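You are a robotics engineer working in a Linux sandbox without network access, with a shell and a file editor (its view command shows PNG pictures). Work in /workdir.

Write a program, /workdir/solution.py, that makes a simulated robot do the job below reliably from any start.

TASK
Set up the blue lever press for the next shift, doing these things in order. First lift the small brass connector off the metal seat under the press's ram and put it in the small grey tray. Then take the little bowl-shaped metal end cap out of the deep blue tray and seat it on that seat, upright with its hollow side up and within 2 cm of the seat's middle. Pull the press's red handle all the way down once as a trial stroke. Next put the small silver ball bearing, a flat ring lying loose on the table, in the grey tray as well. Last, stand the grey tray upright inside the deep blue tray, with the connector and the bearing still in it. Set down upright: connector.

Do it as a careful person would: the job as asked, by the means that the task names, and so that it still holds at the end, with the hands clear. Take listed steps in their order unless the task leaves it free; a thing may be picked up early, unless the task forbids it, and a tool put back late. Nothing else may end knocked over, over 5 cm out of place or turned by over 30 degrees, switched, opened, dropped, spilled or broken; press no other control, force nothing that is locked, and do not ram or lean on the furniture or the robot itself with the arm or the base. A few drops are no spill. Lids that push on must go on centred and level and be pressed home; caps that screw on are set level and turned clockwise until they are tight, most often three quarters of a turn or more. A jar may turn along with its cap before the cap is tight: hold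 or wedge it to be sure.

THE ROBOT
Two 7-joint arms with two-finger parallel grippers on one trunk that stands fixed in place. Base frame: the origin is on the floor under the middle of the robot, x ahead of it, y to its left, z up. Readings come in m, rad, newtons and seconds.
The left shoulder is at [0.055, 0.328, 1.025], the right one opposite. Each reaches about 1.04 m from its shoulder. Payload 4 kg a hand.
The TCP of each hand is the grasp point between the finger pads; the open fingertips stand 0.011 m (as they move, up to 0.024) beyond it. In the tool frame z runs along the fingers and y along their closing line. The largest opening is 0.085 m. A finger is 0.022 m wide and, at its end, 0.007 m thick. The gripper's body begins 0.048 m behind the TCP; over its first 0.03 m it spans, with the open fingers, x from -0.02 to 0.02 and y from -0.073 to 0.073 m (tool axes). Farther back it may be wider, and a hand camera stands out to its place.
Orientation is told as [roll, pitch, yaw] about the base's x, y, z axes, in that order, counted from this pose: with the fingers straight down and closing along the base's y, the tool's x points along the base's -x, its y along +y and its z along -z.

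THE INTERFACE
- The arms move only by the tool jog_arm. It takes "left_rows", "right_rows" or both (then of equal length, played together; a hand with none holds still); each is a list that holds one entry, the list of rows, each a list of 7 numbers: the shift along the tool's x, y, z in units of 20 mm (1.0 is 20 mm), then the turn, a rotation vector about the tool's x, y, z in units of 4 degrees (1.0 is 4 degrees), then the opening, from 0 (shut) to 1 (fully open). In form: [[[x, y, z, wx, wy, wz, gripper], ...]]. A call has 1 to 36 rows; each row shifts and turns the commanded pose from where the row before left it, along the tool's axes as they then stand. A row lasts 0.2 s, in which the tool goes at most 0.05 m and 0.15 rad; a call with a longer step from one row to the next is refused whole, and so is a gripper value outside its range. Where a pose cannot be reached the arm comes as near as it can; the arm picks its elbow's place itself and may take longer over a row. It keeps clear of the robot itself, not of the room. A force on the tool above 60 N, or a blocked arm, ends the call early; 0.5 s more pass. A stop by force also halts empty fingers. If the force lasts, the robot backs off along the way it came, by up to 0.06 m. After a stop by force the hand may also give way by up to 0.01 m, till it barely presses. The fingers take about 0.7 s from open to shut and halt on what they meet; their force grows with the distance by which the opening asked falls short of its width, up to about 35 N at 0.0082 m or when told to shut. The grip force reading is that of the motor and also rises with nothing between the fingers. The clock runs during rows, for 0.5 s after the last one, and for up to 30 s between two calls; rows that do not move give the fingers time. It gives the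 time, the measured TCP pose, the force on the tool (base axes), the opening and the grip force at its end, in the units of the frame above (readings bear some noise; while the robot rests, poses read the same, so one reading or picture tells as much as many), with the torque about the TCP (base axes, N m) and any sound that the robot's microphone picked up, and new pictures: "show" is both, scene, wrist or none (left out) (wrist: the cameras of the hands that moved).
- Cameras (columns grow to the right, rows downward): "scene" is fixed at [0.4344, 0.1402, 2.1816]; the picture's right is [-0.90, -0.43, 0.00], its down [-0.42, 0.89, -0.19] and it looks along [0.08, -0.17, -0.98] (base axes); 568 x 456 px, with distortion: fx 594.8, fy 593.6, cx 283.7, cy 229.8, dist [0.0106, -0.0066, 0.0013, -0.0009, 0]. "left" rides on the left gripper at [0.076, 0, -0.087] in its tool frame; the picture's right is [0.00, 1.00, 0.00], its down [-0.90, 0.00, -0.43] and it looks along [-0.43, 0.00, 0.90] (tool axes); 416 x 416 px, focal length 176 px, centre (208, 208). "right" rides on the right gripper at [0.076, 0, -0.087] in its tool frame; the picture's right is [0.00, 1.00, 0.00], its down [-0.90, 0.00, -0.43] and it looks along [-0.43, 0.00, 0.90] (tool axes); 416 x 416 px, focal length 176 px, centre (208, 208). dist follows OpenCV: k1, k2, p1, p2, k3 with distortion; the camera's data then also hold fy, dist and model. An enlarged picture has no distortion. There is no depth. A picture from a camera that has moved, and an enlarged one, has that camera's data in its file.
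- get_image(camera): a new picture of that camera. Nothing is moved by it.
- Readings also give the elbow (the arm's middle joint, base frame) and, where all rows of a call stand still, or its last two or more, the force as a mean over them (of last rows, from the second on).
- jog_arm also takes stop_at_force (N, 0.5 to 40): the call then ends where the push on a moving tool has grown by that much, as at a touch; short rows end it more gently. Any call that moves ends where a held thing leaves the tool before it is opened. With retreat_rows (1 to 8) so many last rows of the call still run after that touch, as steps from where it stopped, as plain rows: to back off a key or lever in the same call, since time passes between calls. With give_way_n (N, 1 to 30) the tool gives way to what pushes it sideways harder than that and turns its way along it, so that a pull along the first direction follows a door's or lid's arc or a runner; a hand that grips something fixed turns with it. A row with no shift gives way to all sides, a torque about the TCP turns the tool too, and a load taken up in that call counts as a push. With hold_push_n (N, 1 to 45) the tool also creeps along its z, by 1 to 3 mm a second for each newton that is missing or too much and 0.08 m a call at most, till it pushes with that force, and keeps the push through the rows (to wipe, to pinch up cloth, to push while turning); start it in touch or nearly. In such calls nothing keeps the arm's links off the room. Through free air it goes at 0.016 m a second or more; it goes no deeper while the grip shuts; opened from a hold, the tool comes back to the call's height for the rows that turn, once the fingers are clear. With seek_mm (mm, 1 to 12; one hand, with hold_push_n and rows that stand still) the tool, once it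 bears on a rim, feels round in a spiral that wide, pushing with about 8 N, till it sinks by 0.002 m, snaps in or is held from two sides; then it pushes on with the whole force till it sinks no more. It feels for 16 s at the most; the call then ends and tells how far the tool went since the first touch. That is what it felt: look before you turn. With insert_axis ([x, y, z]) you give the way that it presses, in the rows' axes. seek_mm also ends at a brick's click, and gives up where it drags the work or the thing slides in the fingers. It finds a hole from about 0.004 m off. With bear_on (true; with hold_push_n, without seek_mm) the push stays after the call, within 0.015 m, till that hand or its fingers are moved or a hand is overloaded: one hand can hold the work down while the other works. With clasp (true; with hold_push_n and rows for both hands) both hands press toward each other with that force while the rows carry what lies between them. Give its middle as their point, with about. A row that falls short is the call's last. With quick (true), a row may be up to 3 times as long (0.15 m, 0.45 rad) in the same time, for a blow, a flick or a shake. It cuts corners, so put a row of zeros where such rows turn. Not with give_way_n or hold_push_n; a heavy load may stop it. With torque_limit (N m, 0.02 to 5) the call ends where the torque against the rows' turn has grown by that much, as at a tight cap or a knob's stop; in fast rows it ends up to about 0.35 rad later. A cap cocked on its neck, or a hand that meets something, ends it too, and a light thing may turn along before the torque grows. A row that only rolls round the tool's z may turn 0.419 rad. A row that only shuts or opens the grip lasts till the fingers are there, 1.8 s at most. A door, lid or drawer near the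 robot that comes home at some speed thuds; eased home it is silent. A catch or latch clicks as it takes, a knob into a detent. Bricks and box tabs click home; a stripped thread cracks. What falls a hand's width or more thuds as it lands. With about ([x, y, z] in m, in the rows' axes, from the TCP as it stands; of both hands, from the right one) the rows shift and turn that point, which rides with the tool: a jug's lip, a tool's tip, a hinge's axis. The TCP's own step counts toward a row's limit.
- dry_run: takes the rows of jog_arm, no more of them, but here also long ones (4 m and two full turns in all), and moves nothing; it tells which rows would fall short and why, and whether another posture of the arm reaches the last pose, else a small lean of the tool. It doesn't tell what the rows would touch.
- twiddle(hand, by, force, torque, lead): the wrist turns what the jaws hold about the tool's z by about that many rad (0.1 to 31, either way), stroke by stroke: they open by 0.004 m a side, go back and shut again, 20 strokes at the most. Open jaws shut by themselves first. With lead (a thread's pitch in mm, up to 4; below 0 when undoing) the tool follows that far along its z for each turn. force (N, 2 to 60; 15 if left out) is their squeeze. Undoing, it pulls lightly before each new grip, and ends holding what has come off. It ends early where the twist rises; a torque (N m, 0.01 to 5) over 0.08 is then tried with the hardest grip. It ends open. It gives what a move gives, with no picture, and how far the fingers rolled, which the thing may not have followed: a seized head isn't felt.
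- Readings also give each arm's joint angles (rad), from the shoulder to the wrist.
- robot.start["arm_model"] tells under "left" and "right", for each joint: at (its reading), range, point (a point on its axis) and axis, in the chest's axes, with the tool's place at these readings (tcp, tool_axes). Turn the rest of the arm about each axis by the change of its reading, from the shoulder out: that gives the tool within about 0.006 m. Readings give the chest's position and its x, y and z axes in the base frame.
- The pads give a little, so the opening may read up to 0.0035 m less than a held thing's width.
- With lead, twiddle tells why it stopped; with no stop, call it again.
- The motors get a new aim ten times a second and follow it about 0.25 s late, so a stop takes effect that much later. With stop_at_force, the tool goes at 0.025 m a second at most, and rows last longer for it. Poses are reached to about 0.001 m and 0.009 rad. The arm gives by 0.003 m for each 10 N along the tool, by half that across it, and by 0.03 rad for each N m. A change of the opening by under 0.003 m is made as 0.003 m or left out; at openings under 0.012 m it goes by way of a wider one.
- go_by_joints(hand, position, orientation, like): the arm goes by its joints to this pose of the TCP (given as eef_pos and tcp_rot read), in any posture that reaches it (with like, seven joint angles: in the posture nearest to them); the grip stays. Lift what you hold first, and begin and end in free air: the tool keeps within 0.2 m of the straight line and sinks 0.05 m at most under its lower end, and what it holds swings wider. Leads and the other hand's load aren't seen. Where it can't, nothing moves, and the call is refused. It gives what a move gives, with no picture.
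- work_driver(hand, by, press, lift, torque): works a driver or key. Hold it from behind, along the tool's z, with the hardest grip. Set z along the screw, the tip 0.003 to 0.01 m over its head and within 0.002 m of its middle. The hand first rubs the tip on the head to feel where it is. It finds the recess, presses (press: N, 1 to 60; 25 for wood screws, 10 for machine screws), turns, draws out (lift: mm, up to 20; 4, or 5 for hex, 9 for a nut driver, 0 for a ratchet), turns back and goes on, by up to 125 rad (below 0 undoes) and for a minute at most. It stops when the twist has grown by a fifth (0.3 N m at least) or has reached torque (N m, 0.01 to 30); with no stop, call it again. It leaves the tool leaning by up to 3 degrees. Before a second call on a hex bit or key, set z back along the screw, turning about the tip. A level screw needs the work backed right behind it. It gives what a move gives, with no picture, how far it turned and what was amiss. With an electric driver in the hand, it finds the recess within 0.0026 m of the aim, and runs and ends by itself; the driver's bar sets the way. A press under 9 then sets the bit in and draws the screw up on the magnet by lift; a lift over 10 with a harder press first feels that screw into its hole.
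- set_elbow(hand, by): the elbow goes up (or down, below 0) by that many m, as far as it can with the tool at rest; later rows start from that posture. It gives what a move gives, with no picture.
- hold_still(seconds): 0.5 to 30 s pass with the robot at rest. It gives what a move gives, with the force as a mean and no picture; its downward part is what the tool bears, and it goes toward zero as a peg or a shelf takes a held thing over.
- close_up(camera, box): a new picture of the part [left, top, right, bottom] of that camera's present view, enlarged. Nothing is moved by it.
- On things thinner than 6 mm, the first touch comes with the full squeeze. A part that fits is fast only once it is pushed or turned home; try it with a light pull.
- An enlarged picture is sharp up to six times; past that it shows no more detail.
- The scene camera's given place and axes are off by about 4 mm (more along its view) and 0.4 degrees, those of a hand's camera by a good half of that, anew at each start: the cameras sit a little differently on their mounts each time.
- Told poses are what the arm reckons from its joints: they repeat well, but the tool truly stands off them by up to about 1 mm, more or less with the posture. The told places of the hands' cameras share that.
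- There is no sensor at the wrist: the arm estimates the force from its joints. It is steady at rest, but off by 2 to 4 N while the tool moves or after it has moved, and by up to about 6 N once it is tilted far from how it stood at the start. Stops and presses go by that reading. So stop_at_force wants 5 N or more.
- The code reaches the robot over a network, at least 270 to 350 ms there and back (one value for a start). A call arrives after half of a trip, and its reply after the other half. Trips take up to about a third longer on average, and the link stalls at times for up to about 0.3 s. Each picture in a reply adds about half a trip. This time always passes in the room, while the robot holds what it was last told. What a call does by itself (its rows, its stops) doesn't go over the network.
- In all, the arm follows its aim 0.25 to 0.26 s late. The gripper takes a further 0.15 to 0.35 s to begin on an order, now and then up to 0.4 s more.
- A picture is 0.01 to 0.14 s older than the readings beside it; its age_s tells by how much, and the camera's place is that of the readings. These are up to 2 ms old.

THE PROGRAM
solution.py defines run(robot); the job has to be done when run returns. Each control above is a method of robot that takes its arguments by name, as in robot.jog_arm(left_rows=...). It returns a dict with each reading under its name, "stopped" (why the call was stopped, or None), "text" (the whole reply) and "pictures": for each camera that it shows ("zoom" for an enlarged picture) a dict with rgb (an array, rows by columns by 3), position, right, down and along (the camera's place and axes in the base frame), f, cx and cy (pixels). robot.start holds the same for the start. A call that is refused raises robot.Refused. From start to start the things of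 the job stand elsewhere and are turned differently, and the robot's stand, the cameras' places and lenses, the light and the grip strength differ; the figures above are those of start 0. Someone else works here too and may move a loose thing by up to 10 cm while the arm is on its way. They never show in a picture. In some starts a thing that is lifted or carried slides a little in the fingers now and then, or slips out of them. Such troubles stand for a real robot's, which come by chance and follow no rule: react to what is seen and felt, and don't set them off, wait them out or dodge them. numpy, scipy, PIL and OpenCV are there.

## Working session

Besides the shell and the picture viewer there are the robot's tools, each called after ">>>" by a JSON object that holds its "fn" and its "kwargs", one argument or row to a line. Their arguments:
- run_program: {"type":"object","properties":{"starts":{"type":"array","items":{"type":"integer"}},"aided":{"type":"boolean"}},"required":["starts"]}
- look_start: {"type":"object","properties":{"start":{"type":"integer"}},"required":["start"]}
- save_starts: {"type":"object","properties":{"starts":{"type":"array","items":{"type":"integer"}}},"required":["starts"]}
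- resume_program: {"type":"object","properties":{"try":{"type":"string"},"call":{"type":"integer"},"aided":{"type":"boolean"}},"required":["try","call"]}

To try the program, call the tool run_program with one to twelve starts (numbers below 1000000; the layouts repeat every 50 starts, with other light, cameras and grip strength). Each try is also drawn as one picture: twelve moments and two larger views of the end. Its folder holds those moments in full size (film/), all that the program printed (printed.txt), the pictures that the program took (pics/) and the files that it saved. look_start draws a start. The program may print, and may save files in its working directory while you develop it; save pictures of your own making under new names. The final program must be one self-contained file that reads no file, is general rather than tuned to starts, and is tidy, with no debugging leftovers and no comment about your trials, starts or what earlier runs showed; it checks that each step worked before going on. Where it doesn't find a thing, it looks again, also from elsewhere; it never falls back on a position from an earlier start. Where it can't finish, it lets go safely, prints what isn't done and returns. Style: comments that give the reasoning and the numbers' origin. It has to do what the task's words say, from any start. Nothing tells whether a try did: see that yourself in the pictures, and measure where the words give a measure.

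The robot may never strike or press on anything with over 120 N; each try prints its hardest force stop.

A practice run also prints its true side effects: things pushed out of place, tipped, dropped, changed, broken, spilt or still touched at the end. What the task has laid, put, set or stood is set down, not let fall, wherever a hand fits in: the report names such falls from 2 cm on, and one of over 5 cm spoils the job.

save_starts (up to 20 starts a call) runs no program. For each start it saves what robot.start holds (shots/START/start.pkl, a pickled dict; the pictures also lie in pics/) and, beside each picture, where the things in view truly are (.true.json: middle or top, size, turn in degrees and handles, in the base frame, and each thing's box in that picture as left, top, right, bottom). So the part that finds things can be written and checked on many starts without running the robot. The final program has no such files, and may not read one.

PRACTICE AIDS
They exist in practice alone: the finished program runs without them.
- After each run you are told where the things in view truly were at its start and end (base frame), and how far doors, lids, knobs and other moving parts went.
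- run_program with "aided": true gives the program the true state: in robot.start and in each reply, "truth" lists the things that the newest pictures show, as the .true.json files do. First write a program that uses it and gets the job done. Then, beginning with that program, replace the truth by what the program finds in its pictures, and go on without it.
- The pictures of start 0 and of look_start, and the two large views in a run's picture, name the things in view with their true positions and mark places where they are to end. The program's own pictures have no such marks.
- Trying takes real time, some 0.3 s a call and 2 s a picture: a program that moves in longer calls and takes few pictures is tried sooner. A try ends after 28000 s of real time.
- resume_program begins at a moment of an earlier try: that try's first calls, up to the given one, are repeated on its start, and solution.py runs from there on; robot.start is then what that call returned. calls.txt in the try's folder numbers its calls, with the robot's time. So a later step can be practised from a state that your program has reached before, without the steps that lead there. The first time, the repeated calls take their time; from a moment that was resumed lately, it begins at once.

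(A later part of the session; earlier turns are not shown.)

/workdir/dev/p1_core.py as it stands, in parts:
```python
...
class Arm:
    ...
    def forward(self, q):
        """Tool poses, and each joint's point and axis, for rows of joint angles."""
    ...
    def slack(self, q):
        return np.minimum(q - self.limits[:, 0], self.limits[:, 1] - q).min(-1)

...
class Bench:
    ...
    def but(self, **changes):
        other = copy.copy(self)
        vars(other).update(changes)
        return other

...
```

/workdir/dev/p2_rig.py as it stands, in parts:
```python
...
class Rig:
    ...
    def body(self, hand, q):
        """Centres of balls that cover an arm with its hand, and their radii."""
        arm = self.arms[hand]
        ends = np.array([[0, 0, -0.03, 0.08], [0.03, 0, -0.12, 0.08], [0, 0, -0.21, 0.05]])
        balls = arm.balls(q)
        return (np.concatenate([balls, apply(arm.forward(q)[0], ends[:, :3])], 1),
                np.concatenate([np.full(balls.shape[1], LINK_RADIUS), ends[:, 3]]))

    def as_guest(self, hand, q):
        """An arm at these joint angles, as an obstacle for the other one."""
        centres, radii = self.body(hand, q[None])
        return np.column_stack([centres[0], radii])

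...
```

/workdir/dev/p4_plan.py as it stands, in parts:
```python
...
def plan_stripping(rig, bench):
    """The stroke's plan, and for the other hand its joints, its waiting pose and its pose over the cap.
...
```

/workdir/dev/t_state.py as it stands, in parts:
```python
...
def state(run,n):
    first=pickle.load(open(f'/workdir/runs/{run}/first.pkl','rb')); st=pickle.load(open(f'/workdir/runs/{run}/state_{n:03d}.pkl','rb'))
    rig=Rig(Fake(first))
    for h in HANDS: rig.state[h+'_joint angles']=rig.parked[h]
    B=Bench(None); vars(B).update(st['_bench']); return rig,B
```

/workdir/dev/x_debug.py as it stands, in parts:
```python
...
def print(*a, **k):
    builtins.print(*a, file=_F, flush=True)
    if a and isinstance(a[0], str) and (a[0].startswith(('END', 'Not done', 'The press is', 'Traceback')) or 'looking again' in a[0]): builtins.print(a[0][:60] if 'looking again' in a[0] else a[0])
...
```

>>> {"fn": "run_program", "kwargs": {
  "starts": [56,54,55,61,67,69,70,71,74,75,76,78],
  "aided": true
}}

```text
start 56: the program ran to its end; ended at 745 s after 321 calls; force stops 0; side effects: none; picture: runs/041_start56/film.png
truly, at the start (base frame, m): hose connector middle [0.889, -0.228, 0.828], turned -41.0 degrees; ball bearing tray inside top [0.686, 0.233, 0.757], turned -67.0 degrees; end cap middle [0.59, -0.168, 0.765], turned -1.0 degrees; lever press nest top [0.891, -0.212, 0.81], turned -135.0 degrees; lever press handle middle [0.846, -0.224, 1.313], turned to -0.0 degrees (shut 0.0, open 80.0); ball bearing middle [0.902, 0.197, 0.753], turned -63.0 degrees; ball bearing tray middle [0.686, 0.233, 0.772], turned -67.0 degrees; end cap tray inside top [0.591, -0.14, 0.757], turned 2.0 degrees; end cap tray middle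 [0.591, -0.14, 0.805], turned 2.0 degrees
truly, at the end (base frame, m): hose connector middle [0.616, -0.158, 0.782], turned -110.0 degrees; ball bearing tray inside top [0.613, -0.136, 0.764], turned -178.0 degrees; end cap middle [0.891, -0.212, 0.818], turned -16.0 degrees; lever press nest top [0.891, -0.212, 0.81], turned -135.0 degrees; lever press handle middle [0.846, -0.224, 1.313], turned to -0.0 degrees (shut 0.0, open 80.0); ball bearing middle [0.613, -0.114, 0.767], turned -176.0 degrees; ball bearing tray middle [0.613, -0.136, 0.779], turned -178.0 degrees; end cap tray inside top [0.591, -0.14, 0.757], turned 2.0 degrees
truly, parts that move: lever press handle turns from 0 (shut) to 80 (open) degrees: -0 at the start, -0 to 76.6 on the way, -0 at the end; lever press ram slides from 0 (shut) to 80 (open) mm: -0 at the start, -0 to 76.6 on the way, 0 at the end
the right hand was stopped: stopped in row 6 (right hand): t
the right hand was stopped: stopped in row 13 (right hand): 
the grip on the bearing missed; looking again
The press is set up.
END #321 t740 [2096s]

start 54: the program ran to its end; ended at 538 s after 226 calls; force stops 0; side effects: none; picture: runs/041_start54/film.png
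truly, at the start (base frame, m): hose connector middle [0.82, -0.212, 0.828], turned -45.0 degrees; ball bearing tray inside top [0.674, 0.291, 0.757], turned 4.0 degrees; end cap middle [0.479, 0.035, 0.765], turned 20.0 degrees; lever press nest top [0.82, -0.212, 0.81], turned -135.0 degrees; lever press handle middle [0.776, -0.224, 1.313], turned to -0.0 degrees (shut 0.0, open 80.0); ball bearing middle [0.646, -0.088, 0.753], turned 130.0 degrees; ball bearing tray middle [0.674, 0.291, 0.772], turned 4.0 degrees; end cap tray inside top [0.47, 0.062, 0.757], turned 22.0 degrees; end cap tray middle [0.47, 0.062, 0.805], turned 22.0 degrees
truly, at the end (base frame, m): hose connector middle [0.487, 0.044, 0.782], turned -80.0 degrees; ball bearing tray inside top [0.49, 0.069, 0.764], turned 22.0 degrees; end cap middle [0.818, -0.212, 0.818], turned -57.0 degrees; lever press nest top [0.82, -0.212, 0.81], turned -135.0 degrees; lever press handle middle [0.776, -0.224, 1.313], turned to -0.0 degrees (shut 0.0, open 80.0); ball bearing middle [0.481, 0.089, 0.767], turned -104.0 degrees; ball bearing tray middle [0.49, 0.069, 0.779], turned 22.0 degrees; end cap tray inside top [0.47, 0.062, 0.757], turned 22.0 degrees
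truly, parts that move: lever press handle turns from 0 (shut) to 80 (open) degrees: -0 at the start, -0 to 76.3 on the way, -0 at the end; lever press ram slides from 0 (shut) to 80 (open) mm: -0 at the start, -0 to 76.3 on the way, 0 at the end
The press is set up.
END #226 t533 [1411s]

start 55: the program ran to its end; ended at 580 s after 241 calls; force stops 0; side effects: none; picture: runs/041_start55/film.png
truly, at the start (base frame, m): hose connector middle [0.82, -0.283, 0.828], turned -45.0 degrees; ball bearing tray inside top [0.705, 0.227, 0.757], turned 115.0 degrees; end cap middle [0.41, -0.217, 0.765], turned -98.0 degrees; lever press nest top [0.82, -0.283, 0.81], turned -135.0 degrees; lever press handle middle [0.776, -0.294, 1.313], turned to -0.0 degrees (shut 0.0, open 80.0); ball bearing middle [0.727, -0.093, 0.753], turned -123.0 degrees; ball bearing tray middle [0.705, 0.227, 0.772], turned 115.0 degrees; end cap tray inside top [0.438, -0.221, 0.757], turned -96.0 degrees; end cap tray middle [0.438, -0.221, 0.805], turned -96.0 degrees
truly, at the end (base frame, m): hose connector middle [0.459, -0.246, 0.782], turned -33.0 degrees; ball bearing tray inside top [0.437, -0.244, 0.764], turned 85.0 degrees; end cap middle [0.822, -0.283, 0.818], turned -128.0 degrees; lever press nest top [0.82, -0.283, 0.81], turned -135.0 degrees; lever press handle middle [0.776, -0.294, 1.313], turned to -0.0 degrees (shut 0.0, open 80.0); ball bearing middle [0.432, -0.29, 0.767], turned 179.0 degrees; ball bearing tray middle [0.437, -0.244, 0.779], turned 85.0 degrees; end cap tray inside top [0.438, -0.221, 0.757], turned -96.0 degrees
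truly, parts that move: lever press handle turns from 0 (shut) to 80 (open) degrees: -0 at the start, -0 to 76.3 on the way, -0 at the end; lever press ram slides from 0 (shut) to 80 (open) mm: -0 at the start, -0 to 76.3 on the way, 0 at the end
the right hand was stopped: stopped in row 32 (right hand): 
the right hand was stopped: stopped in row 10 (right hand): 
the right arm did not swing as planned: None; looking again
The press is set up.
END #240 t576 [1571s]

start 61: the program ran to its end; ended at 704 s after 297 calls; force stops 0; side effects: none; picture: runs/041_start61/film.png
truly, at the start (base frame, m): hose connector middle [0.82, -0.212, 0.828], turned -45.0 degrees; ball bearing tray inside top [0.703, 0.356, 0.757], turned 43.0 degrees; end cap middle [0.696, -0.091, 0.765], turned 38.0 degrees; lever press nest top [0.82, -0.212, 0.81], turned -135.0 degrees; lever press handle middle [0.776, -0.224, 1.313], turned to -0.0 degrees (shut 0.0, open 80.0); ball bearing middle [0.907, 0.132, 0.753], turned 11.0 degrees; ball bearing tray middle [0.703, 0.356, 0.772], turned 43.0 degrees; end cap tray inside top [0.679, -0.068, 0.757], turned 40.0 degrees
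truly, at the end (base frame, m): hose connector middle [0.696, -0.052, 0.782], turned 9.0 degrees; ball bearing tray inside top [0.695, -0.052, 0.764], turned 41.0 degrees; end cap middle [0.82, -0.212, 0.818], turned 37.0 degrees; lever press nest top [0.82, -0.212, 0.81], turned -135.0 degrees; lever press handle middle [0.776, -0.224, 1.313], turned to -0.0 degrees (shut 0.0, open 80.0); ball bearing middle [0.665, -0.079, 0.767], turned -2.0 degrees; ball bearing tray middle [0.695, -0.052, 0.779], turned 41.0 degrees; end cap tray inside top [0.679, -0.068, 0.757], turned 41.0 degrees
truly, parts that move: lever press handle turns from 0 (shut) to 80 (open) degrees: -0 at the start, -0 to 76.3 on the way, -0 at the end; lever press ram slides from 0 (shut) to 80 (open) mm: -0 at the start, -0 to 76.3 on the way, 0 at the end
The press is set up.
END #297 t699 [1957s]

start 67: the program ran to its end; ended at 543 s after 226 calls; force stops 0; side effects: none; picture: runs/041_start67/film.png
truly, at the start (base frame, m): hose connector middle [0.82, -0.212, 0.828], turned -45.0 degrees; ball bearing tray inside top [0.839, 0.264, 0.757], turned -36.0 degrees; end cap middle [0.417, -0.006, 0.765], turned -109.0 degrees; lever press nest top [0.82, -0.212, 0.81], turned -135.0 degrees; lever press handle middle [0.776, -0.224, 1.313], turned to -0.0 degrees (shut 0.0, open 80.0); ball bearing middle [0.762, -0.122, 0.753], turned 44.0 degrees; ball bearing tray middle [0.839, 0.264, 0.772], turned -36.0 degrees; end cap tray inside top [0.444, -0.016, 0.757], turned -107.0 degrees
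truly, at the end (base frame, m): hose connector middle [0.455, -0.043, 0.782], turned -38.0 degrees; ball bearing tray inside top [0.434, -0.036, 0.764], turned -107.0 degrees; end cap middle [0.821, -0.213, 0.818], turned 152.0 degrees; lever press nest top [0.82, -0.212, 0.81], turned -135.0 degrees; lever press handle middle [0.776, -0.224, 1.313], turned to -0.0 degrees (shut 0.0, open 80.0); ball bearing middle [0.446, 0.01, 0.767], turned -17.0 degrees; ball bearing tray middle [0.434, -0.036, 0.779], turned -107.0 degrees; end cap tray inside top [0.444, -0.016, 0.757], turned -107.0 degrees
truly, parts that move: lever press handle turns from 0 (shut) to 80 (open) degrees: -0 at the start, -0 to 76.1 on the way, -0 at the end; lever press ram slides from 0 (shut) to 80 (open) mm: -0 at the start, -0 to 76.1 on the way, 0 at the end
The press is set up.
END #226 t538 [1469s]

start 69: the program ran to its end; ended at 565 s after 241 calls; force stops 0; side effects: none; picture: runs/041_start69/film.png
truly, at the start (base frame, m): hose connector middle [0.82, -0.212, 0.828], turned -45.0 degrees; ball bearing tray inside top [0.764, 0.21, 0.757], turned 178.0 degrees; end cap middle [0.51, -0.049, 0.765], turned 23.0 degrees; lever press nest top [0.82, -0.212, 0.81], turned -135.0 degrees; lever press handle middle [0.776, -0.224, 1.313], turned to -0.0 degrees (shut 0.0, open 80.0); ball bearing middle [0.615, 0.328, 0.753], turned -56.0 degrees; ball bearing tray middle [0.764, 0.21, 0.772], turned 178.0 degrees; end cap tray inside top [0.499, -0.023, 0.757], turned 26.0 degrees
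truly, at the end (base frame, m): hose connector middle [0.53, -0.03, 0.782], turned -55.0 degrees; ball bearing tray inside top [0.52, -0.013, 0.764], turned -154.0 degrees; end cap middle [0.821, -0.212, 0.818], turned -4.0 degrees; lever press nest top [0.82, -0.212, 0.81], turned -135.0 degrees; lever press handle middle [0.776, -0.224, 1.313], turned to -0.0 degrees (shut 0.0, open 80.0); ball bearing middle [0.479, -0.031, 0.767], turned -35.0 degrees; ball bearing tray middle [0.52, -0.013, 0.779], turned -154.0 degrees; end cap tray inside top [0.499, -0.023, 0.757], turned 26.0 degrees
truly, parts that move: lever press handle turns from 0 (shut) to 80 (open) degrees: -0 at the start, -0 to 76.3 on the way, -0 at the end; lever press ram slides from 0 (shut) to 80 (open) mm: -0 at the start, -0 to 76.3 on the way, 0 at the end
the right hand was stopped: stopped in row 7 (right hand): t
The press is set up.
END #241 t560 [1522s]

start 70: the program ran to its end; ended at 714 s after 302 calls; force stops 0; side effects: none; picture: runs/041_start70/film.png
truly, at the start (base frame, m): hose connector middle [0.856, -0.247, 0.828], turned -45.0 degrees; ball bearing tray inside top [0.769, 0.115, 0.757], turned -55.0 degrees; end cap middle [0.569, -0.212, 0.765], turned 158.0 degrees; lever press nest top [0.856, -0.247, 0.81], turned -135.0 degrees; lever press handle middle [0.811, -0.259, 1.313], turned to -0.0 degrees (shut 0.0, open 80.0); ball bearing middle [0.467, 0.045, 0.753], turned -29.0 degrees; ball bearing tray middle [0.769, 0.115, 0.772], turned -55.0 degrees; end cap tray inside top [0.558, -0.238, 0.757], turned 160.0 degrees; end cap tray middle [0.558, -0.238, 0.805], turned 160.0 degrees
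truly, at the end (base frame, m): hose connector middle [0.543, -0.209, 0.782], turned 31.0 degrees; ball bearing tray inside top [0.537, -0.231, 0.764], turned -19.0 degrees; end cap middle [0.855, -0.247, 0.818], turned 174.0 degrees; lever press nest top [0.856, -0.247, 0.81], turned -135.0 degrees; lever press handle middle [0.811, -0.259, 1.313], turned to -0.0 degrees (shut 0.0, open 80.0); ball bearing middle [0.529, -0.251, 0.767], turned 16.0 degrees; ball bearing tray middle [0.537, -0.231, 0.779], turned -19.0 degrees; end cap tray inside top [0.558, -0.238, 0.757], turned 161.0 degrees
truly, parts that move: lever press handle turns from 0 (shut) to 80 (open) degrees: -0 at the start, -0 to 76.2 on the way, -0 at the end; lever press ram slides from 0 (shut) to 80 (open) mm: -0 at the start, -0 to 76.2 on the way, 0 at the end
the cap is not where it was; looking again
The press is set up.
END #302 t709 [2069s]

start 71: the program ran to its end; ended at 496 s after 200 calls; force stops 0; side effects: none; picture: runs/041_start71/film.png
truly, at the start (base frame, m): hose connector middle [0.82, -0.212, 0.828], turned -45.0 degrees; ball bearing tray inside top [0.71, 0.281, 0.757], turned -129.0 degrees; end cap middle [0.445, 0.028, 0.765], turned -168.0 degrees; lever press nest top [0.82, -0.212, 0.81], turned -135.0 degrees; lever press handle middle [0.776, -0.224, 1.313], turned to -0.0 degrees (shut 0.0, open 80.0); ball bearing middle [0.628, -0.192, 0.753], turned 42.0 degrees; ball bearing tray middle [0.71, 0.281, 0.772], turned -129.0 degrees; end cap tray inside top [0.45, 0.0, 0.757], turned -166.0 degrees
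truly, at the end (base frame, m): hose connector middle [0.477, -0.016, 0.782], turned -87.0 degrees; ball bearing tray inside top [0.471, 0.006, 0.764], turned -166.0 degrees; end cap middle [0.82, -0.212, 0.818], turned 93.0 degrees; lever press nest top [0.82, -0.212, 0.81], turned -135.0 degrees; lever press handle middle [0.776, -0.224, 1.313], turned to -0.0 degrees (shut 0.0, open 80.0); ball bearing middle [0.516, 0.017, 0.767], turned 92.0 degrees; ball bearing tray middle [0.471, 0.006, 0.779], turned -166.0 degrees; end cap tray inside top [0.45, 0.0, 0.757], turned -166.0 degrees
truly, parts that move: lever press handle turns from 0 (shut) to 80 (open) degrees: -0 at the start, -0 to 76.2 on the way, -0 at the end; lever press ram slides from 0 (shut) to 80 (open) mm: -0 at the start, -0 to 76.2 on the way, 0 at the end
The press is set up.
END #200 t491 [1374s]

start 74: the program ran to its end; ended at 607 s after 260 calls; force stops 0; side effects: none; picture: runs/041_start74/film.png
truly, at the start (base frame, m): hose connector middle [0.81, -0.219, 0.828], turned 139.0 degrees; ball bearing tray inside top [0.763, 0.238, 0.757], turned 60.0 degrees; end cap middle [0.517, -0.144, 0.765], turned -117.0 degrees; lever press nest top [0.82, -0.212, 0.81], turned -135.0 degrees; lever press handle middle [0.776, -0.224, 1.313], turned to -0.0 degrees (shut 0.0, open 80.0); ball bearing middle [0.689, 0.036, 0.753], turned -3.0 degrees; ball bearing tray middle [0.763, 0.238, 0.772], turned 60.0 degrees; end cap tray inside top [0.542, -0.158, 0.757], turned -115.0 degrees; end cap tray middle [0.542, -0.158, 0.805], turned -115.0 degrees
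truly, at the end (base frame, m): hose connector middle [0.496, -0.215, 0.782], turned -102.0 degrees; ball bearing tray inside top [0.531, -0.177, 0.764], turned 65.0 degrees; end cap middle [0.821, -0.212, 0.818], turned -175.0 degrees; lever press nest top [0.82, -0.212, 0.81], turned -135.0 degrees; lever press handle middle [0.776, -0.224, 1.313], turned to -0.0 degrees (shut 0.0, open 80.0); ball bearing middle [0.526, -0.222, 0.767], turned -116.0 degrees; ball bearing tray middle [0.531, -0.177, 0.779], turned 65.0 degrees; end cap tray inside top [0.542, -0.158, 0.757], turned -115.0 degrees
truly, parts that move: lever press handle turns from 0 (shut) to 80 (open) degrees: -0 at the start, -0 to 76.3 on the way, -0 at the end; lever press ram slides from 0 (shut) to 80 (open) mm: -0 at the start, -0 to 76.3 on the way, 0 at the end
the left hand was stopped: stopped in row 12 (left hand): th
the left hand was stopped: stopped in row 9 (left hand): the
The press is set up.
END #260 t603 [1719s]

start 75: the program ran to its end; ended at 621 s after 262 calls; force stops 0; side effects: none; picture: runs/041_start75/film.png
truly, at the start (base frame, m): hose connector middle [0.82, -0.212, 0.828], turned -45.0 degrees; ball bearing tray inside top [0.83, 0.225, 0.757], turned -14.0 degrees; end cap middle [0.508, -0.061, 0.765], turned 52.0 degrees; lever press nest top [0.82, -0.212, 0.81], turned -135.0 degrees; lever press handle middle [0.776, -0.224, 1.313], turned to -0.0 degrees (shut 0.0, open 80.0); ball bearing middle [0.586, -0.166, 0.753], turned -59.0 degrees; ball bearing tray middle [0.83, 0.225, 0.772], turned -14.0 degrees; end cap tray inside top [0.486, -0.043, 0.757], turned 54.0 degrees
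truly, at the end (base frame, m): hose connector middle [0.496, -0.065, 0.782], turned -77.0 degrees; ball bearing tray inside top [0.471, -0.062, 0.764], turned -126.0 degrees; end cap middle [0.82, -0.21, 0.818], turned 32.0 degrees; lever press nest top [0.82, -0.212, 0.81], turned -135.0 degrees; lever press handle middle [0.776, -0.224, 1.313], turned to -0.0 degrees (shut 0.0, open 80.0); ball bearing middle [0.497, -0.027, 0.767], turned -99.0 degrees; ball bearing tray middle [0.471, -0.062, 0.779], turned -126.0 degrees; end cap tray inside top [0.486, -0.043, 0.757], turned 54.0 degrees
truly, parts that move: lever press handle turns from 0 (shut) to 80 (open) degrees: -0 at the start, -0 to 76.3 on the way, -0 at the end; lever press ram slides from 0 (shut) to 80 (open) mm: -0 at the start, -0 to 76.3 on the way, 0 at the end
The press is set up.
END #262 t616 [1766s]

start 76: the program ran to its end; ended at 558 s after 231 calls; force stops 0; side effects: none; picture: runs/041_start76/film.png
truly, at the start (base frame, m): hose connector middle [0.82, -0.283, 0.828], turned -45.0 degrees; ball bearing tray inside top [0.716, 0.103, 0.757], turned 60.0 degrees; end cap middle [0.366, -0.126, 0.765], turned 25.0 degrees; lever press nest top [0.82, -0.283, 0.81], turned -135.0 degrees; lever press handle middle [0.776, -0.294, 1.313], turned to -0.0 degrees (shut 0.0, open 80.0); ball bearing middle [0.62, -0.039, 0.753], turned -169.0 degrees; ball bearing tray middle [0.716, 0.103, 0.772], turned 60.0 degrees; end cap tray inside top [0.354, -0.1, 0.757], turned 28.0 degrees; end cap tray middle [0.354, -0.1, 0.805], turned 28.0 degrees
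truly, at the end (base frame, m): hose connector middle [0.385, -0.107, 0.782], turned -62.0 degrees; ball bearing tray inside top [0.373, -0.087, 0.764], turned 28.0 degrees; end cap middle [0.821, -0.283, 0.818], turned -35.0 degrees; lever press nest top [0.82, -0.283, 0.81], turned -135.0 degrees; lever press handle middle [0.776, -0.294, 1.313], turned to -0.0 degrees (shut 0.0, open 80.0); ball bearing middle [0.364, -0.066, 0.767], turned 174.0 degrees; ball bearing tray middle [0.373, -0.087, 0.779], turned 28.0 degrees; end cap tray inside top [0.354, -0.1, 0.757], turned 28.0 degrees
truly, parts that move: lever press handle turns from 0 (shut) to 80 (open) degrees: -0 at the start, -0 to 76.2 on the way, -0 at the end; lever press ram slides from 0 (shut) to 80 (open) mm: -0 at the start, -0 to 76.2 on the way, 0 at the end
The press is set up.
END #231 t552 [1455s]

start 78: the program ran to its end; ended at 660 s after 296 calls; force stops 0; side effects: none; picture: runs/041_start78/film.png
truly, at the start (base frame, m): hose connector middle [0.82, -0.283, 0.828], turned -45.0 degrees; ball bearing tray inside top [0.809, 0.174, 0.757], turned 69.0 degrees; end cap middle [0.364, -0.159, 0.765], turned -81.0 degrees; lever press nest top [0.82, -0.283, 0.81], turned -135.0 degrees; lever press handle middle [0.776, -0.294, 1.313], turned to -0.0 degrees (shut 0.0, open 80.0); ball bearing middle [0.736, -0.037, 0.753], turned -101.0 degrees; ball bearing tray middle [0.809, 0.174, 0.772], turned 69.0 degrees; end cap tray inside top [0.392, -0.155, 0.757], turned -78.0 degrees; end cap tray middle [0.392, -0.155, 0.805], turned -78.0 degrees
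truly, at the end (base frame, m): hose connector middle [0.408, -0.131, 0.782], turned 12.0 degrees; ball bearing tray inside top [0.388, -0.135, 0.764], turned 102.0 degrees; end cap middle [0.82, -0.284, 0.818], turned -157.0 degrees; lever press nest top [0.82, -0.283, 0.81], turned -135.0 degrees; lever press handle middle [0.776, -0.294, 1.313], turned to -0.0 degrees (shut 0.0, open 80.0); ball bearing middle [0.367, -0.139, 0.767], turned 38.0 degrees; ball bearing tray middle [0.388, -0.135, 0.779], turned 102.0 degrees; end cap tray inside top [0.392, -0.155, 0.757], turned -78.0 degrees
truly, parts that move: lever press handle turns from 0 (shut) to 80 (open) degrees: -0 at the start, -0 to 76.3 on the way, -0 at the end; lever press ram slides from 0 (shut) to 80 (open) mm: -0 at the start, -0 to 76.3 on the way, 0 at the end
the left hand was stopped: stopped in row 6 (left hand): the
the right hand was stopped: stopped in row 6 (right hand): t
The press is set up.
END #296 t655 [1841s]
```

```bash
cd /workdir/dev; cat summ.sh; ./summ.sh 041 | cut -c1-220 | head -120
```

```text
#!/bin/bash
for d in /workdir/runs/$1*; do echo "== $(basename $d)"; grep -E "looking again|Traceback|^#.*(take|stroke|slide)|^Not done" $d/dbg.txt | sed -E 's/^#[0-9]+ t[0-9]+ \[[0-9]+s\] //; s/the (left|right) hand was stopped.*left the tool.*/SLIP/; s/; looking again//; s/take //; s/lean //; s/ cost [0-9.]+//; s/ final True//; s/ final False/*/; s/left/L/; s/right/R/' | tr '\n' ';' | cut -c1-${2:-600}; echo; done
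== 041_start54
connector w11 L 60u;cap w48 R 10u*;cap w48 R 50u;stroke ;bearing w22 L 10u;grey w17 L 0d;

== 041_start55
connector w11 R 60u;cap w48 R 10u*;SLIP;cap w48 R 50u;SLIP;cap w48 R 50u;stroke ;the R arm did not swing as planned: None;stroke ;bearing w22 L 20u;grey w17 L 0d;

== 041_start56
connector w11 R 60u;cap w48 R 10u*;SLIP;cap w48 R 10u*;cap w48 R 50u;SLIP;slide cap w0 R 55u*;stroke ;bearing w22 L 30u*;bearing w22 L 0d;the grip on the bearing missed;bearing w22 L 0d;grey w17 L 10d;

== 041_start61
connector w11 R 60u*;connector w11 L 10u;cap w48 R 20u*;cap w48 R 50u;stroke ;cap w48 R 55u*;bearing w22 L 40u*;bearing w22 L 0d;grey w17 L 10d;

== 041_start67
connector w11 L 60u;cap w48 R 10u*;cap w48 R 50u;stroke ;bearing w22 R 10d*;bearing w22 L 10u;grey w17 L 10d;

== 041_start69
connector w11 L 60u;cap w48 R 20u*;SLIP;cap w48 R 20u*;cap w48 R 50u;stroke ;bearing w22 L 0d;grey w17 L 0d;

== 041_start70
grey w17 L 20u*;connector w11 R 60u;cap w48 R 30u*;the cap is not where it was;slide cap w0 R 20u*;cap w48 L 20u*;cap w48 R 50u;stroke ;bearing w22 R 0d;grey w17 R 0d;

== 041_start71
connector w11 L 60u;cap w48 R 20u*;cap w48 R 50u;stroke ;bearing w22 L 20u;grey w17 L 0d;

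== 041_start74
connector w11 L 55u;cap w48 R 20u*;cap w48 R 50u;stroke ;bearing w22 L 0d;grey w17 L 10d;SLIP;grey w17 L 10u;SLIP;grey w17 L 10u;

== 041_start75
grey w17 L 30u*;connector w11 R 55u;cap w48 R 10u*;cap w48 R 50u;stroke ;bearing w22 R 10u*;bearing w22 L 0d;grey w17 L 0d;

== 041_start76
connector w11 L 60u;cap w48 R 10u*;cap w48 R 50u;stroke ;bearing w22 L 0d;grey w17 L 10d;

== 041_start78
grey w17 L 30u*;connector w11 R 60u;cap w48 L 20u*;SLIP;cap w48 R 10u*;cap w48 R 50u;stroke ;bearing w22 R 10u;SLIP;bearing w22 L 0d;grey w17 R 0d;
```

```bash
cd /workdir/runs; grep -n -B12 -A14 "did not swing" 041_start55/dbg.txt | cut -c1-260; echo ------; grep -n -B16 -A10 "bearing missed" 041_start56/dbg.txt | cut -c1-220; echo; grep -h SWING 039*/dbg.txt 041*/dbg.txt 033*/dbg.txt | cut -c1-260
```

```text
75-   #128 t297 see seat      rightz s0.57 v0.66 [ 0.8214 -0.2824  0.    ] err   1.4   0.6
76-   #129 t297 see cap       rightz s0.66 v0.94 [ 0.7695 -0.2669  0.8654] err   0.5   0.1 dz 0
77-   in hand: slid [-0.6019  0.327   1.0026] err [0.3326 0.0837 1.3571] tilt 0
78-   #131 t306 jog_arm right [0.8139, -0.2798, 0.8416] F [0.7, 0.7, -1.6] op 0.0476 
79-   #132 t308 jog_arm right [0.8142, -0.2797, 0.838] F [1.2, 0.9, -0.1] op 0.0476 stopped in row 7 (right hand): the force on the tool changed by as much as was asked; the commanded pose now lies on the row's line, as far along as t
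80-   #133 t310 jog_arm right [0.8143, -0.2797, 0.8383] F [1.2, 0.7, 0.6] op 0.0476 stopped in row 6 (right hand): the force on the tool changed by as much as was asked; the commanded pose now lies on the row's line, as far along as t
81-   #137 t316 see seat      rightz s0.59 v0.87 [ 0.8211 -0.2827  0.    ] err   1.1   0.3
82-   #138 t316 see cap       rightz s0.47 v1.00 [ 0.8221 -0.282   0.81  ] err   1.1   0.0 dz 0
83-#138 t316 [941s] stroke 
84-   #148 t349 see seat      leftz  s0.59 v0.74 [ 0.8199 -0.2829  0.    ] err  -0.1   0.1
85-   #149 t349 see cap       leftz  s0.46 v1.00 [ 0.8207 -0.2822  0.81  ] err  -0.3  -0.2 dz 0
86-   #154 SWING right from [-0.54  0.26 -0.74  1.74 -1.36  0.87  1.12] ask [-1.2   0.73 -1.59  1.8  -2.29  0.39  0.62] got [-0.82  0.27 -0.69  1.8  -2.11  0.93 -0.03]
87:the right arm did not swing as planned: None; looking again
88-#154 t368 [1048s] withdraw 
89-#154 t368 [1048s] stroke 
90-   #160 t385 see seat      leftz  s0.59 v0.72 [ 0.8198 -0.2827  0.    ] err  -0.2   0.3
91-   #161 t385 see cap       leftz  s0.44 v1.00 [ 0.8207 -0.2822  0.81  ] err  -0.3  -0.2 dz 0
92-   #169 shut: 0.0276 [ 3.8  0.9 -1.1]
93-   #171 t424 jog_arm right [0.6253, -0.1517, 1.0986] F [3.7, 0.4, 3.0] op 0.0276 heard: thud stopped in row 25 (right hand): the force on the tool changed by as much as was asked; the commanded pose now lies on the row's line, as f
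94-   #173 t429 jog_arm left [0.8063, -0.2693, 0.8441] F [-0.4, -0.9, 0.9] op 0.0291 
95-#181 t459 [1253s] find cap
96-#181 t459 [1253s] peek [ 0.8198 -0.2827  0.81  ]
97-   #184 t465 see seat      leftz  s0.60 v0.86 [ 0.8201 -0.2824  0.    ] err   0.1   0.6
98-   #185 t465 see cap       leftz  s0.45 v1.00 [ 0.8218 -0.2825  0.81  ] err  -0.2   0.5 dz 0
99-#185 t465 [1274s] take bearing w22 left lean 20u cost 4.0 final True
100-   #190 t478 see bearing   leftz  s0.74 v1.00 [ 0.7261 -0.0937  0.75  ] err  -0.9  -0.7 dz 0
101-   #193 t483 see bearing   leftz  s0.75 v1.00 [ 0.726  -0.0939  0.75  ] err  -1.0  -0.9 dz 0
------
115-#213 t512 [1531s] take bearing w22 left lean 30u cost 6.4 final False
116-   #218 t530 see bearing   leftz  s0.72 v1.00 [0.9041 0.1974 0.75  ] err   2.1   0.4 dz 0
117-   #221 t535 see bearing   leftz  s0.74 v1.00 [0.9036 0.1972 0.75  ] err   1.6   0.2 dz 0
118-   #222 t538 jog_arm left [0.8994, 0.1983, 0.7863] F [-0.4, 1.5, -0.7] op 0.0423 
119-   #223 t540 jog_arm left [0.8995, 0.1981, 0.7764] F [-1.0, 1.2, -0.8] op 0.0423 
120-   #224 shut: 0.0212 [-1.1  1.3 -0.8]
121-#225 t543 [1594s] put bearing w22 left lean 30u cost 6.4 final False
122-   #229 t555 jog_arm left [0.5959, 0.0473, 0.7863] F [0.9, 0.7, -1.6] op 0.0212 
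123-   #230 t558 jog_arm left [0.596, 0.047, 0.7763] F [-0.8, -0.7, 0.0] op 0.0212 stopped in row 9 (left hand): the force on the tool changed by as much as was asked; the commanded pose now lies on the row's line, as fa
124-   #234 t564 see bearing   leftz  s0.73 v1.00 [0.6007 0.0453 0.75  ] err   1.7   0.3 dz 0
125-#234 t564 [1661s] take bearing w22 left lean 0d cost 0.8 final True
126-   #240 t575 see bearing   leftz  s0.68 v1.00 [0.6014 0.0462 0.75  ] err   2.4   1.2 dz 0
127-   #243 t580 see bearing   leftz  s0.71 v1.00 [0.601  0.0462 0.75  ] err   2.0   1.2 dz 0
128-   #244 t584 jog_arm left [0.6004, 0.0457, 0.7844] F [0.4, -0.6, -0.3] op 0.042 
129-   #245 t585 jog_arm left [0.6002, 0.0457, 0.7735] F [-0.7, 0.9, 0.6] op 0.042 
130-   #246 shut: 0.0000 [-0.8  0.7  0.2]
131:the grip on the bearing missed; looking again
132-#246 t587 [1709s] withdraw 
133-#248 t591 [1715s] find bearing
134-   #249 t591 see bearing   scenez s0.00 v0.00 [0.5802 0.0089 0.75  ] err -26.8 -133.1 dz 0
135-#249 t591 [1717s] hunt bearing
136-   #254 t602 see bearing   scenez s0.73 v1.00 [0.6062 0.1436 0.75  ] err  -0.8   1.6 dz 0
137-   #255 t602 see bearing   scenez s0.71 v1.00 [0.6062 0.1436 0.75  ] err  -0.8   1.6 dz 0
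138-#255 t602 [1747s] take bearing w22 left lean 0d cost 0.9 final True
139-   #261 t619 see bearing   leftz  s0.69 v1.00 [0.6092 0.1432 0.75  ] err   2.2   1.2 dz 0
140-   #264 t624 see bearing   leftz  s0.70 v1.00 [0.6089 0.1429 0.75  ] err   1.9   0.9 dz 0
141-   #265 t627 jog_arm left [0.6092, 0.1436, 0.7841] F [-2.2, -1.0, 0.2] op 0.042 

   #118 SWING right from [-1.22  0.3  -0.67  1.26 -1.28  1.31 -1.43] ask [-0.78  0.48 -0.53  1.19 -1.5   1.21 -1.15] got [ 2.1  -0.56  2.15  1.23 -1.26  1.07 -1.17]
   #118 SWING right from [-1.22  0.3  -0.67  1.26 -1.28  1.31 -1.43] ask [-0.34  0.66 -0.39  1.12 -1.71  1.12 -0.86] got [ 2.1  -0.56  2.15  1.23 -1.26  1.07 -1.17]
   #154 SWING right from [-0.54  0.26 -0.74  1.74 -1.36  0.87  1.12] ask [-1.2   0.73 -1.59  1.8  -2.29  0.39  0.62] got [-0.82  0.27 -0.69  1.8  -2.11  0.93 -0.03]
```

```bash
cd /workdir/runs; sed -n '140,170p' 041_start55/calls.txt | cut -c1-330; ls 041_start55 | head -40; cat ../dev/t_state.py
```

```text
140 326.8 s go_by_joints
141 328.4 s go_by_joints
142 331.3 s go_by_joints
143 335.1 s go_by_joints
144 338.5 s go_by_joints
145 341.8 s go_by_joints
146 345.0 s go_by_joints
147 348.6 s go_by_joints
148 349.0 s close_up
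149 350.6 s close_up
150 354.3 s jog_arm
151 355.8 s jog_arm
152 360.0 s go_by_joints
153 364.0 s go_by_joints
154 368.4 s go_by_joints
155 372.8 s jog_arm
156 376.6 s go_by_joints
157 380.3 s go_by_joints
158 384.0 s go_by_joints
159 385.4 s go_by_joints
160 385.8 s close_up
161 387.3 s close_up
162 391.4 s jog_arm
163 392.5 s jog_arm
164 396.4 s go_by_joints
165 400.1 s go_by_joints
166 402.8 s go_by_joints
167 405.3 s go_by_joints
168 408.0 s jog_arm
169 410.6 s jog_arm
170 418.3 s jog_arm
calls.txt
dbg.txt
film
film.png
first.pkl
log.pkl
pics
printed.txt
solution.py
state_002.pkl
state_058.pkl
state_075.pkl
state_099.pkl
state_138.pkl
state_154.pkl
state_181.pkl
state_207.pkl
state_234.pkl
state_236.pkl
from t_plan import *
import glob
def state(run,n):
    first=pickle.load(open(f'/workdir/runs/{run}/first.pkl','rb')); st=pickle.load(open(f'/workdir/runs/{run}/state_{n:03d}.pkl','rb'))
    rig=Rig(Fake(first))
    for h in HANDS: rig.state[h+'_joint angles']=rig.parked[h]
    B=Bench(None); vars(B).update(st['_bench']); return rig,B
```

```bash
cd /workdir/dev; cat > t_55.py <<'EOF'
from t_state import *
rig,B=state('041_start55',138)
stroke,fork=plan_stripping(rig,B); print(stroke[1],stroke[2].round(2),fork[0].round(2))
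G=rig.as_guest('left',fork[0]); b=B.but(guest=G)
for q in ([-0.54,0.26,-0.74,1.74,-1.36,0.87,1.12],[-1.2,0.73,-1.59,1.8,-2.29,0.39,0.62],[-0.82,0.27,-0.69,1.8,-2.11,0.93,-0.03]):
    q=np.array([q]); c,r=rig.body('right',q); T,p,a=rig.arms['right'].forward(q)
    print(q[0],'tcp',T[0,:3,3].round(3),'elbow',p[0,3].round(3),'gap to guest %.3f'%(np.linalg.norm(c[0][:,None]-G[:,:3],axis=-1)-r[:,None]-G[:,3]).min(), 'slack',rig.arms['right'].slack(q).round(2))
print(rig.arms['right'].limits.round(2))
EOF
python t_55.py
```

```text
right [ 1.76 -0.8   1.35  1.86  0.69 -0.31  0.53] [ 0.86  1.21  0.56  1.18 -2.59  0.59  2.21]
[-0.54  0.26 -0.74  1.74 -1.36  0.87  1.12] tcp [ 0.551 -0.036  1.248] elbow [ 0.145 -0.389  1.432] gap to guest 0.079 slack [0.79]
[-1.2   0.73 -1.59  1.8  -2.29  0.39  0.62] tcp [ 0.665 -0.262  1.368] elbow [ 0.149 -0.591  1.342] gap to guest 0.272 slack [0.73]
[-0.82  0.27 -0.69  1.8  -2.11  0.93 -0.03] tcp [ 0.664 -0.258  1.373] elbow [ 0.129 -0.414  1.431] gap to guest 0.275 slack [0.73]
[[-3.05  3.05]
 [-2.2   2.2 ]
 [-3.05  3.05]
 [ 0.03  2.53]
 [-3.05  3.05]
 [-2.04  2.04]
 [-3.05  3.05]]
```

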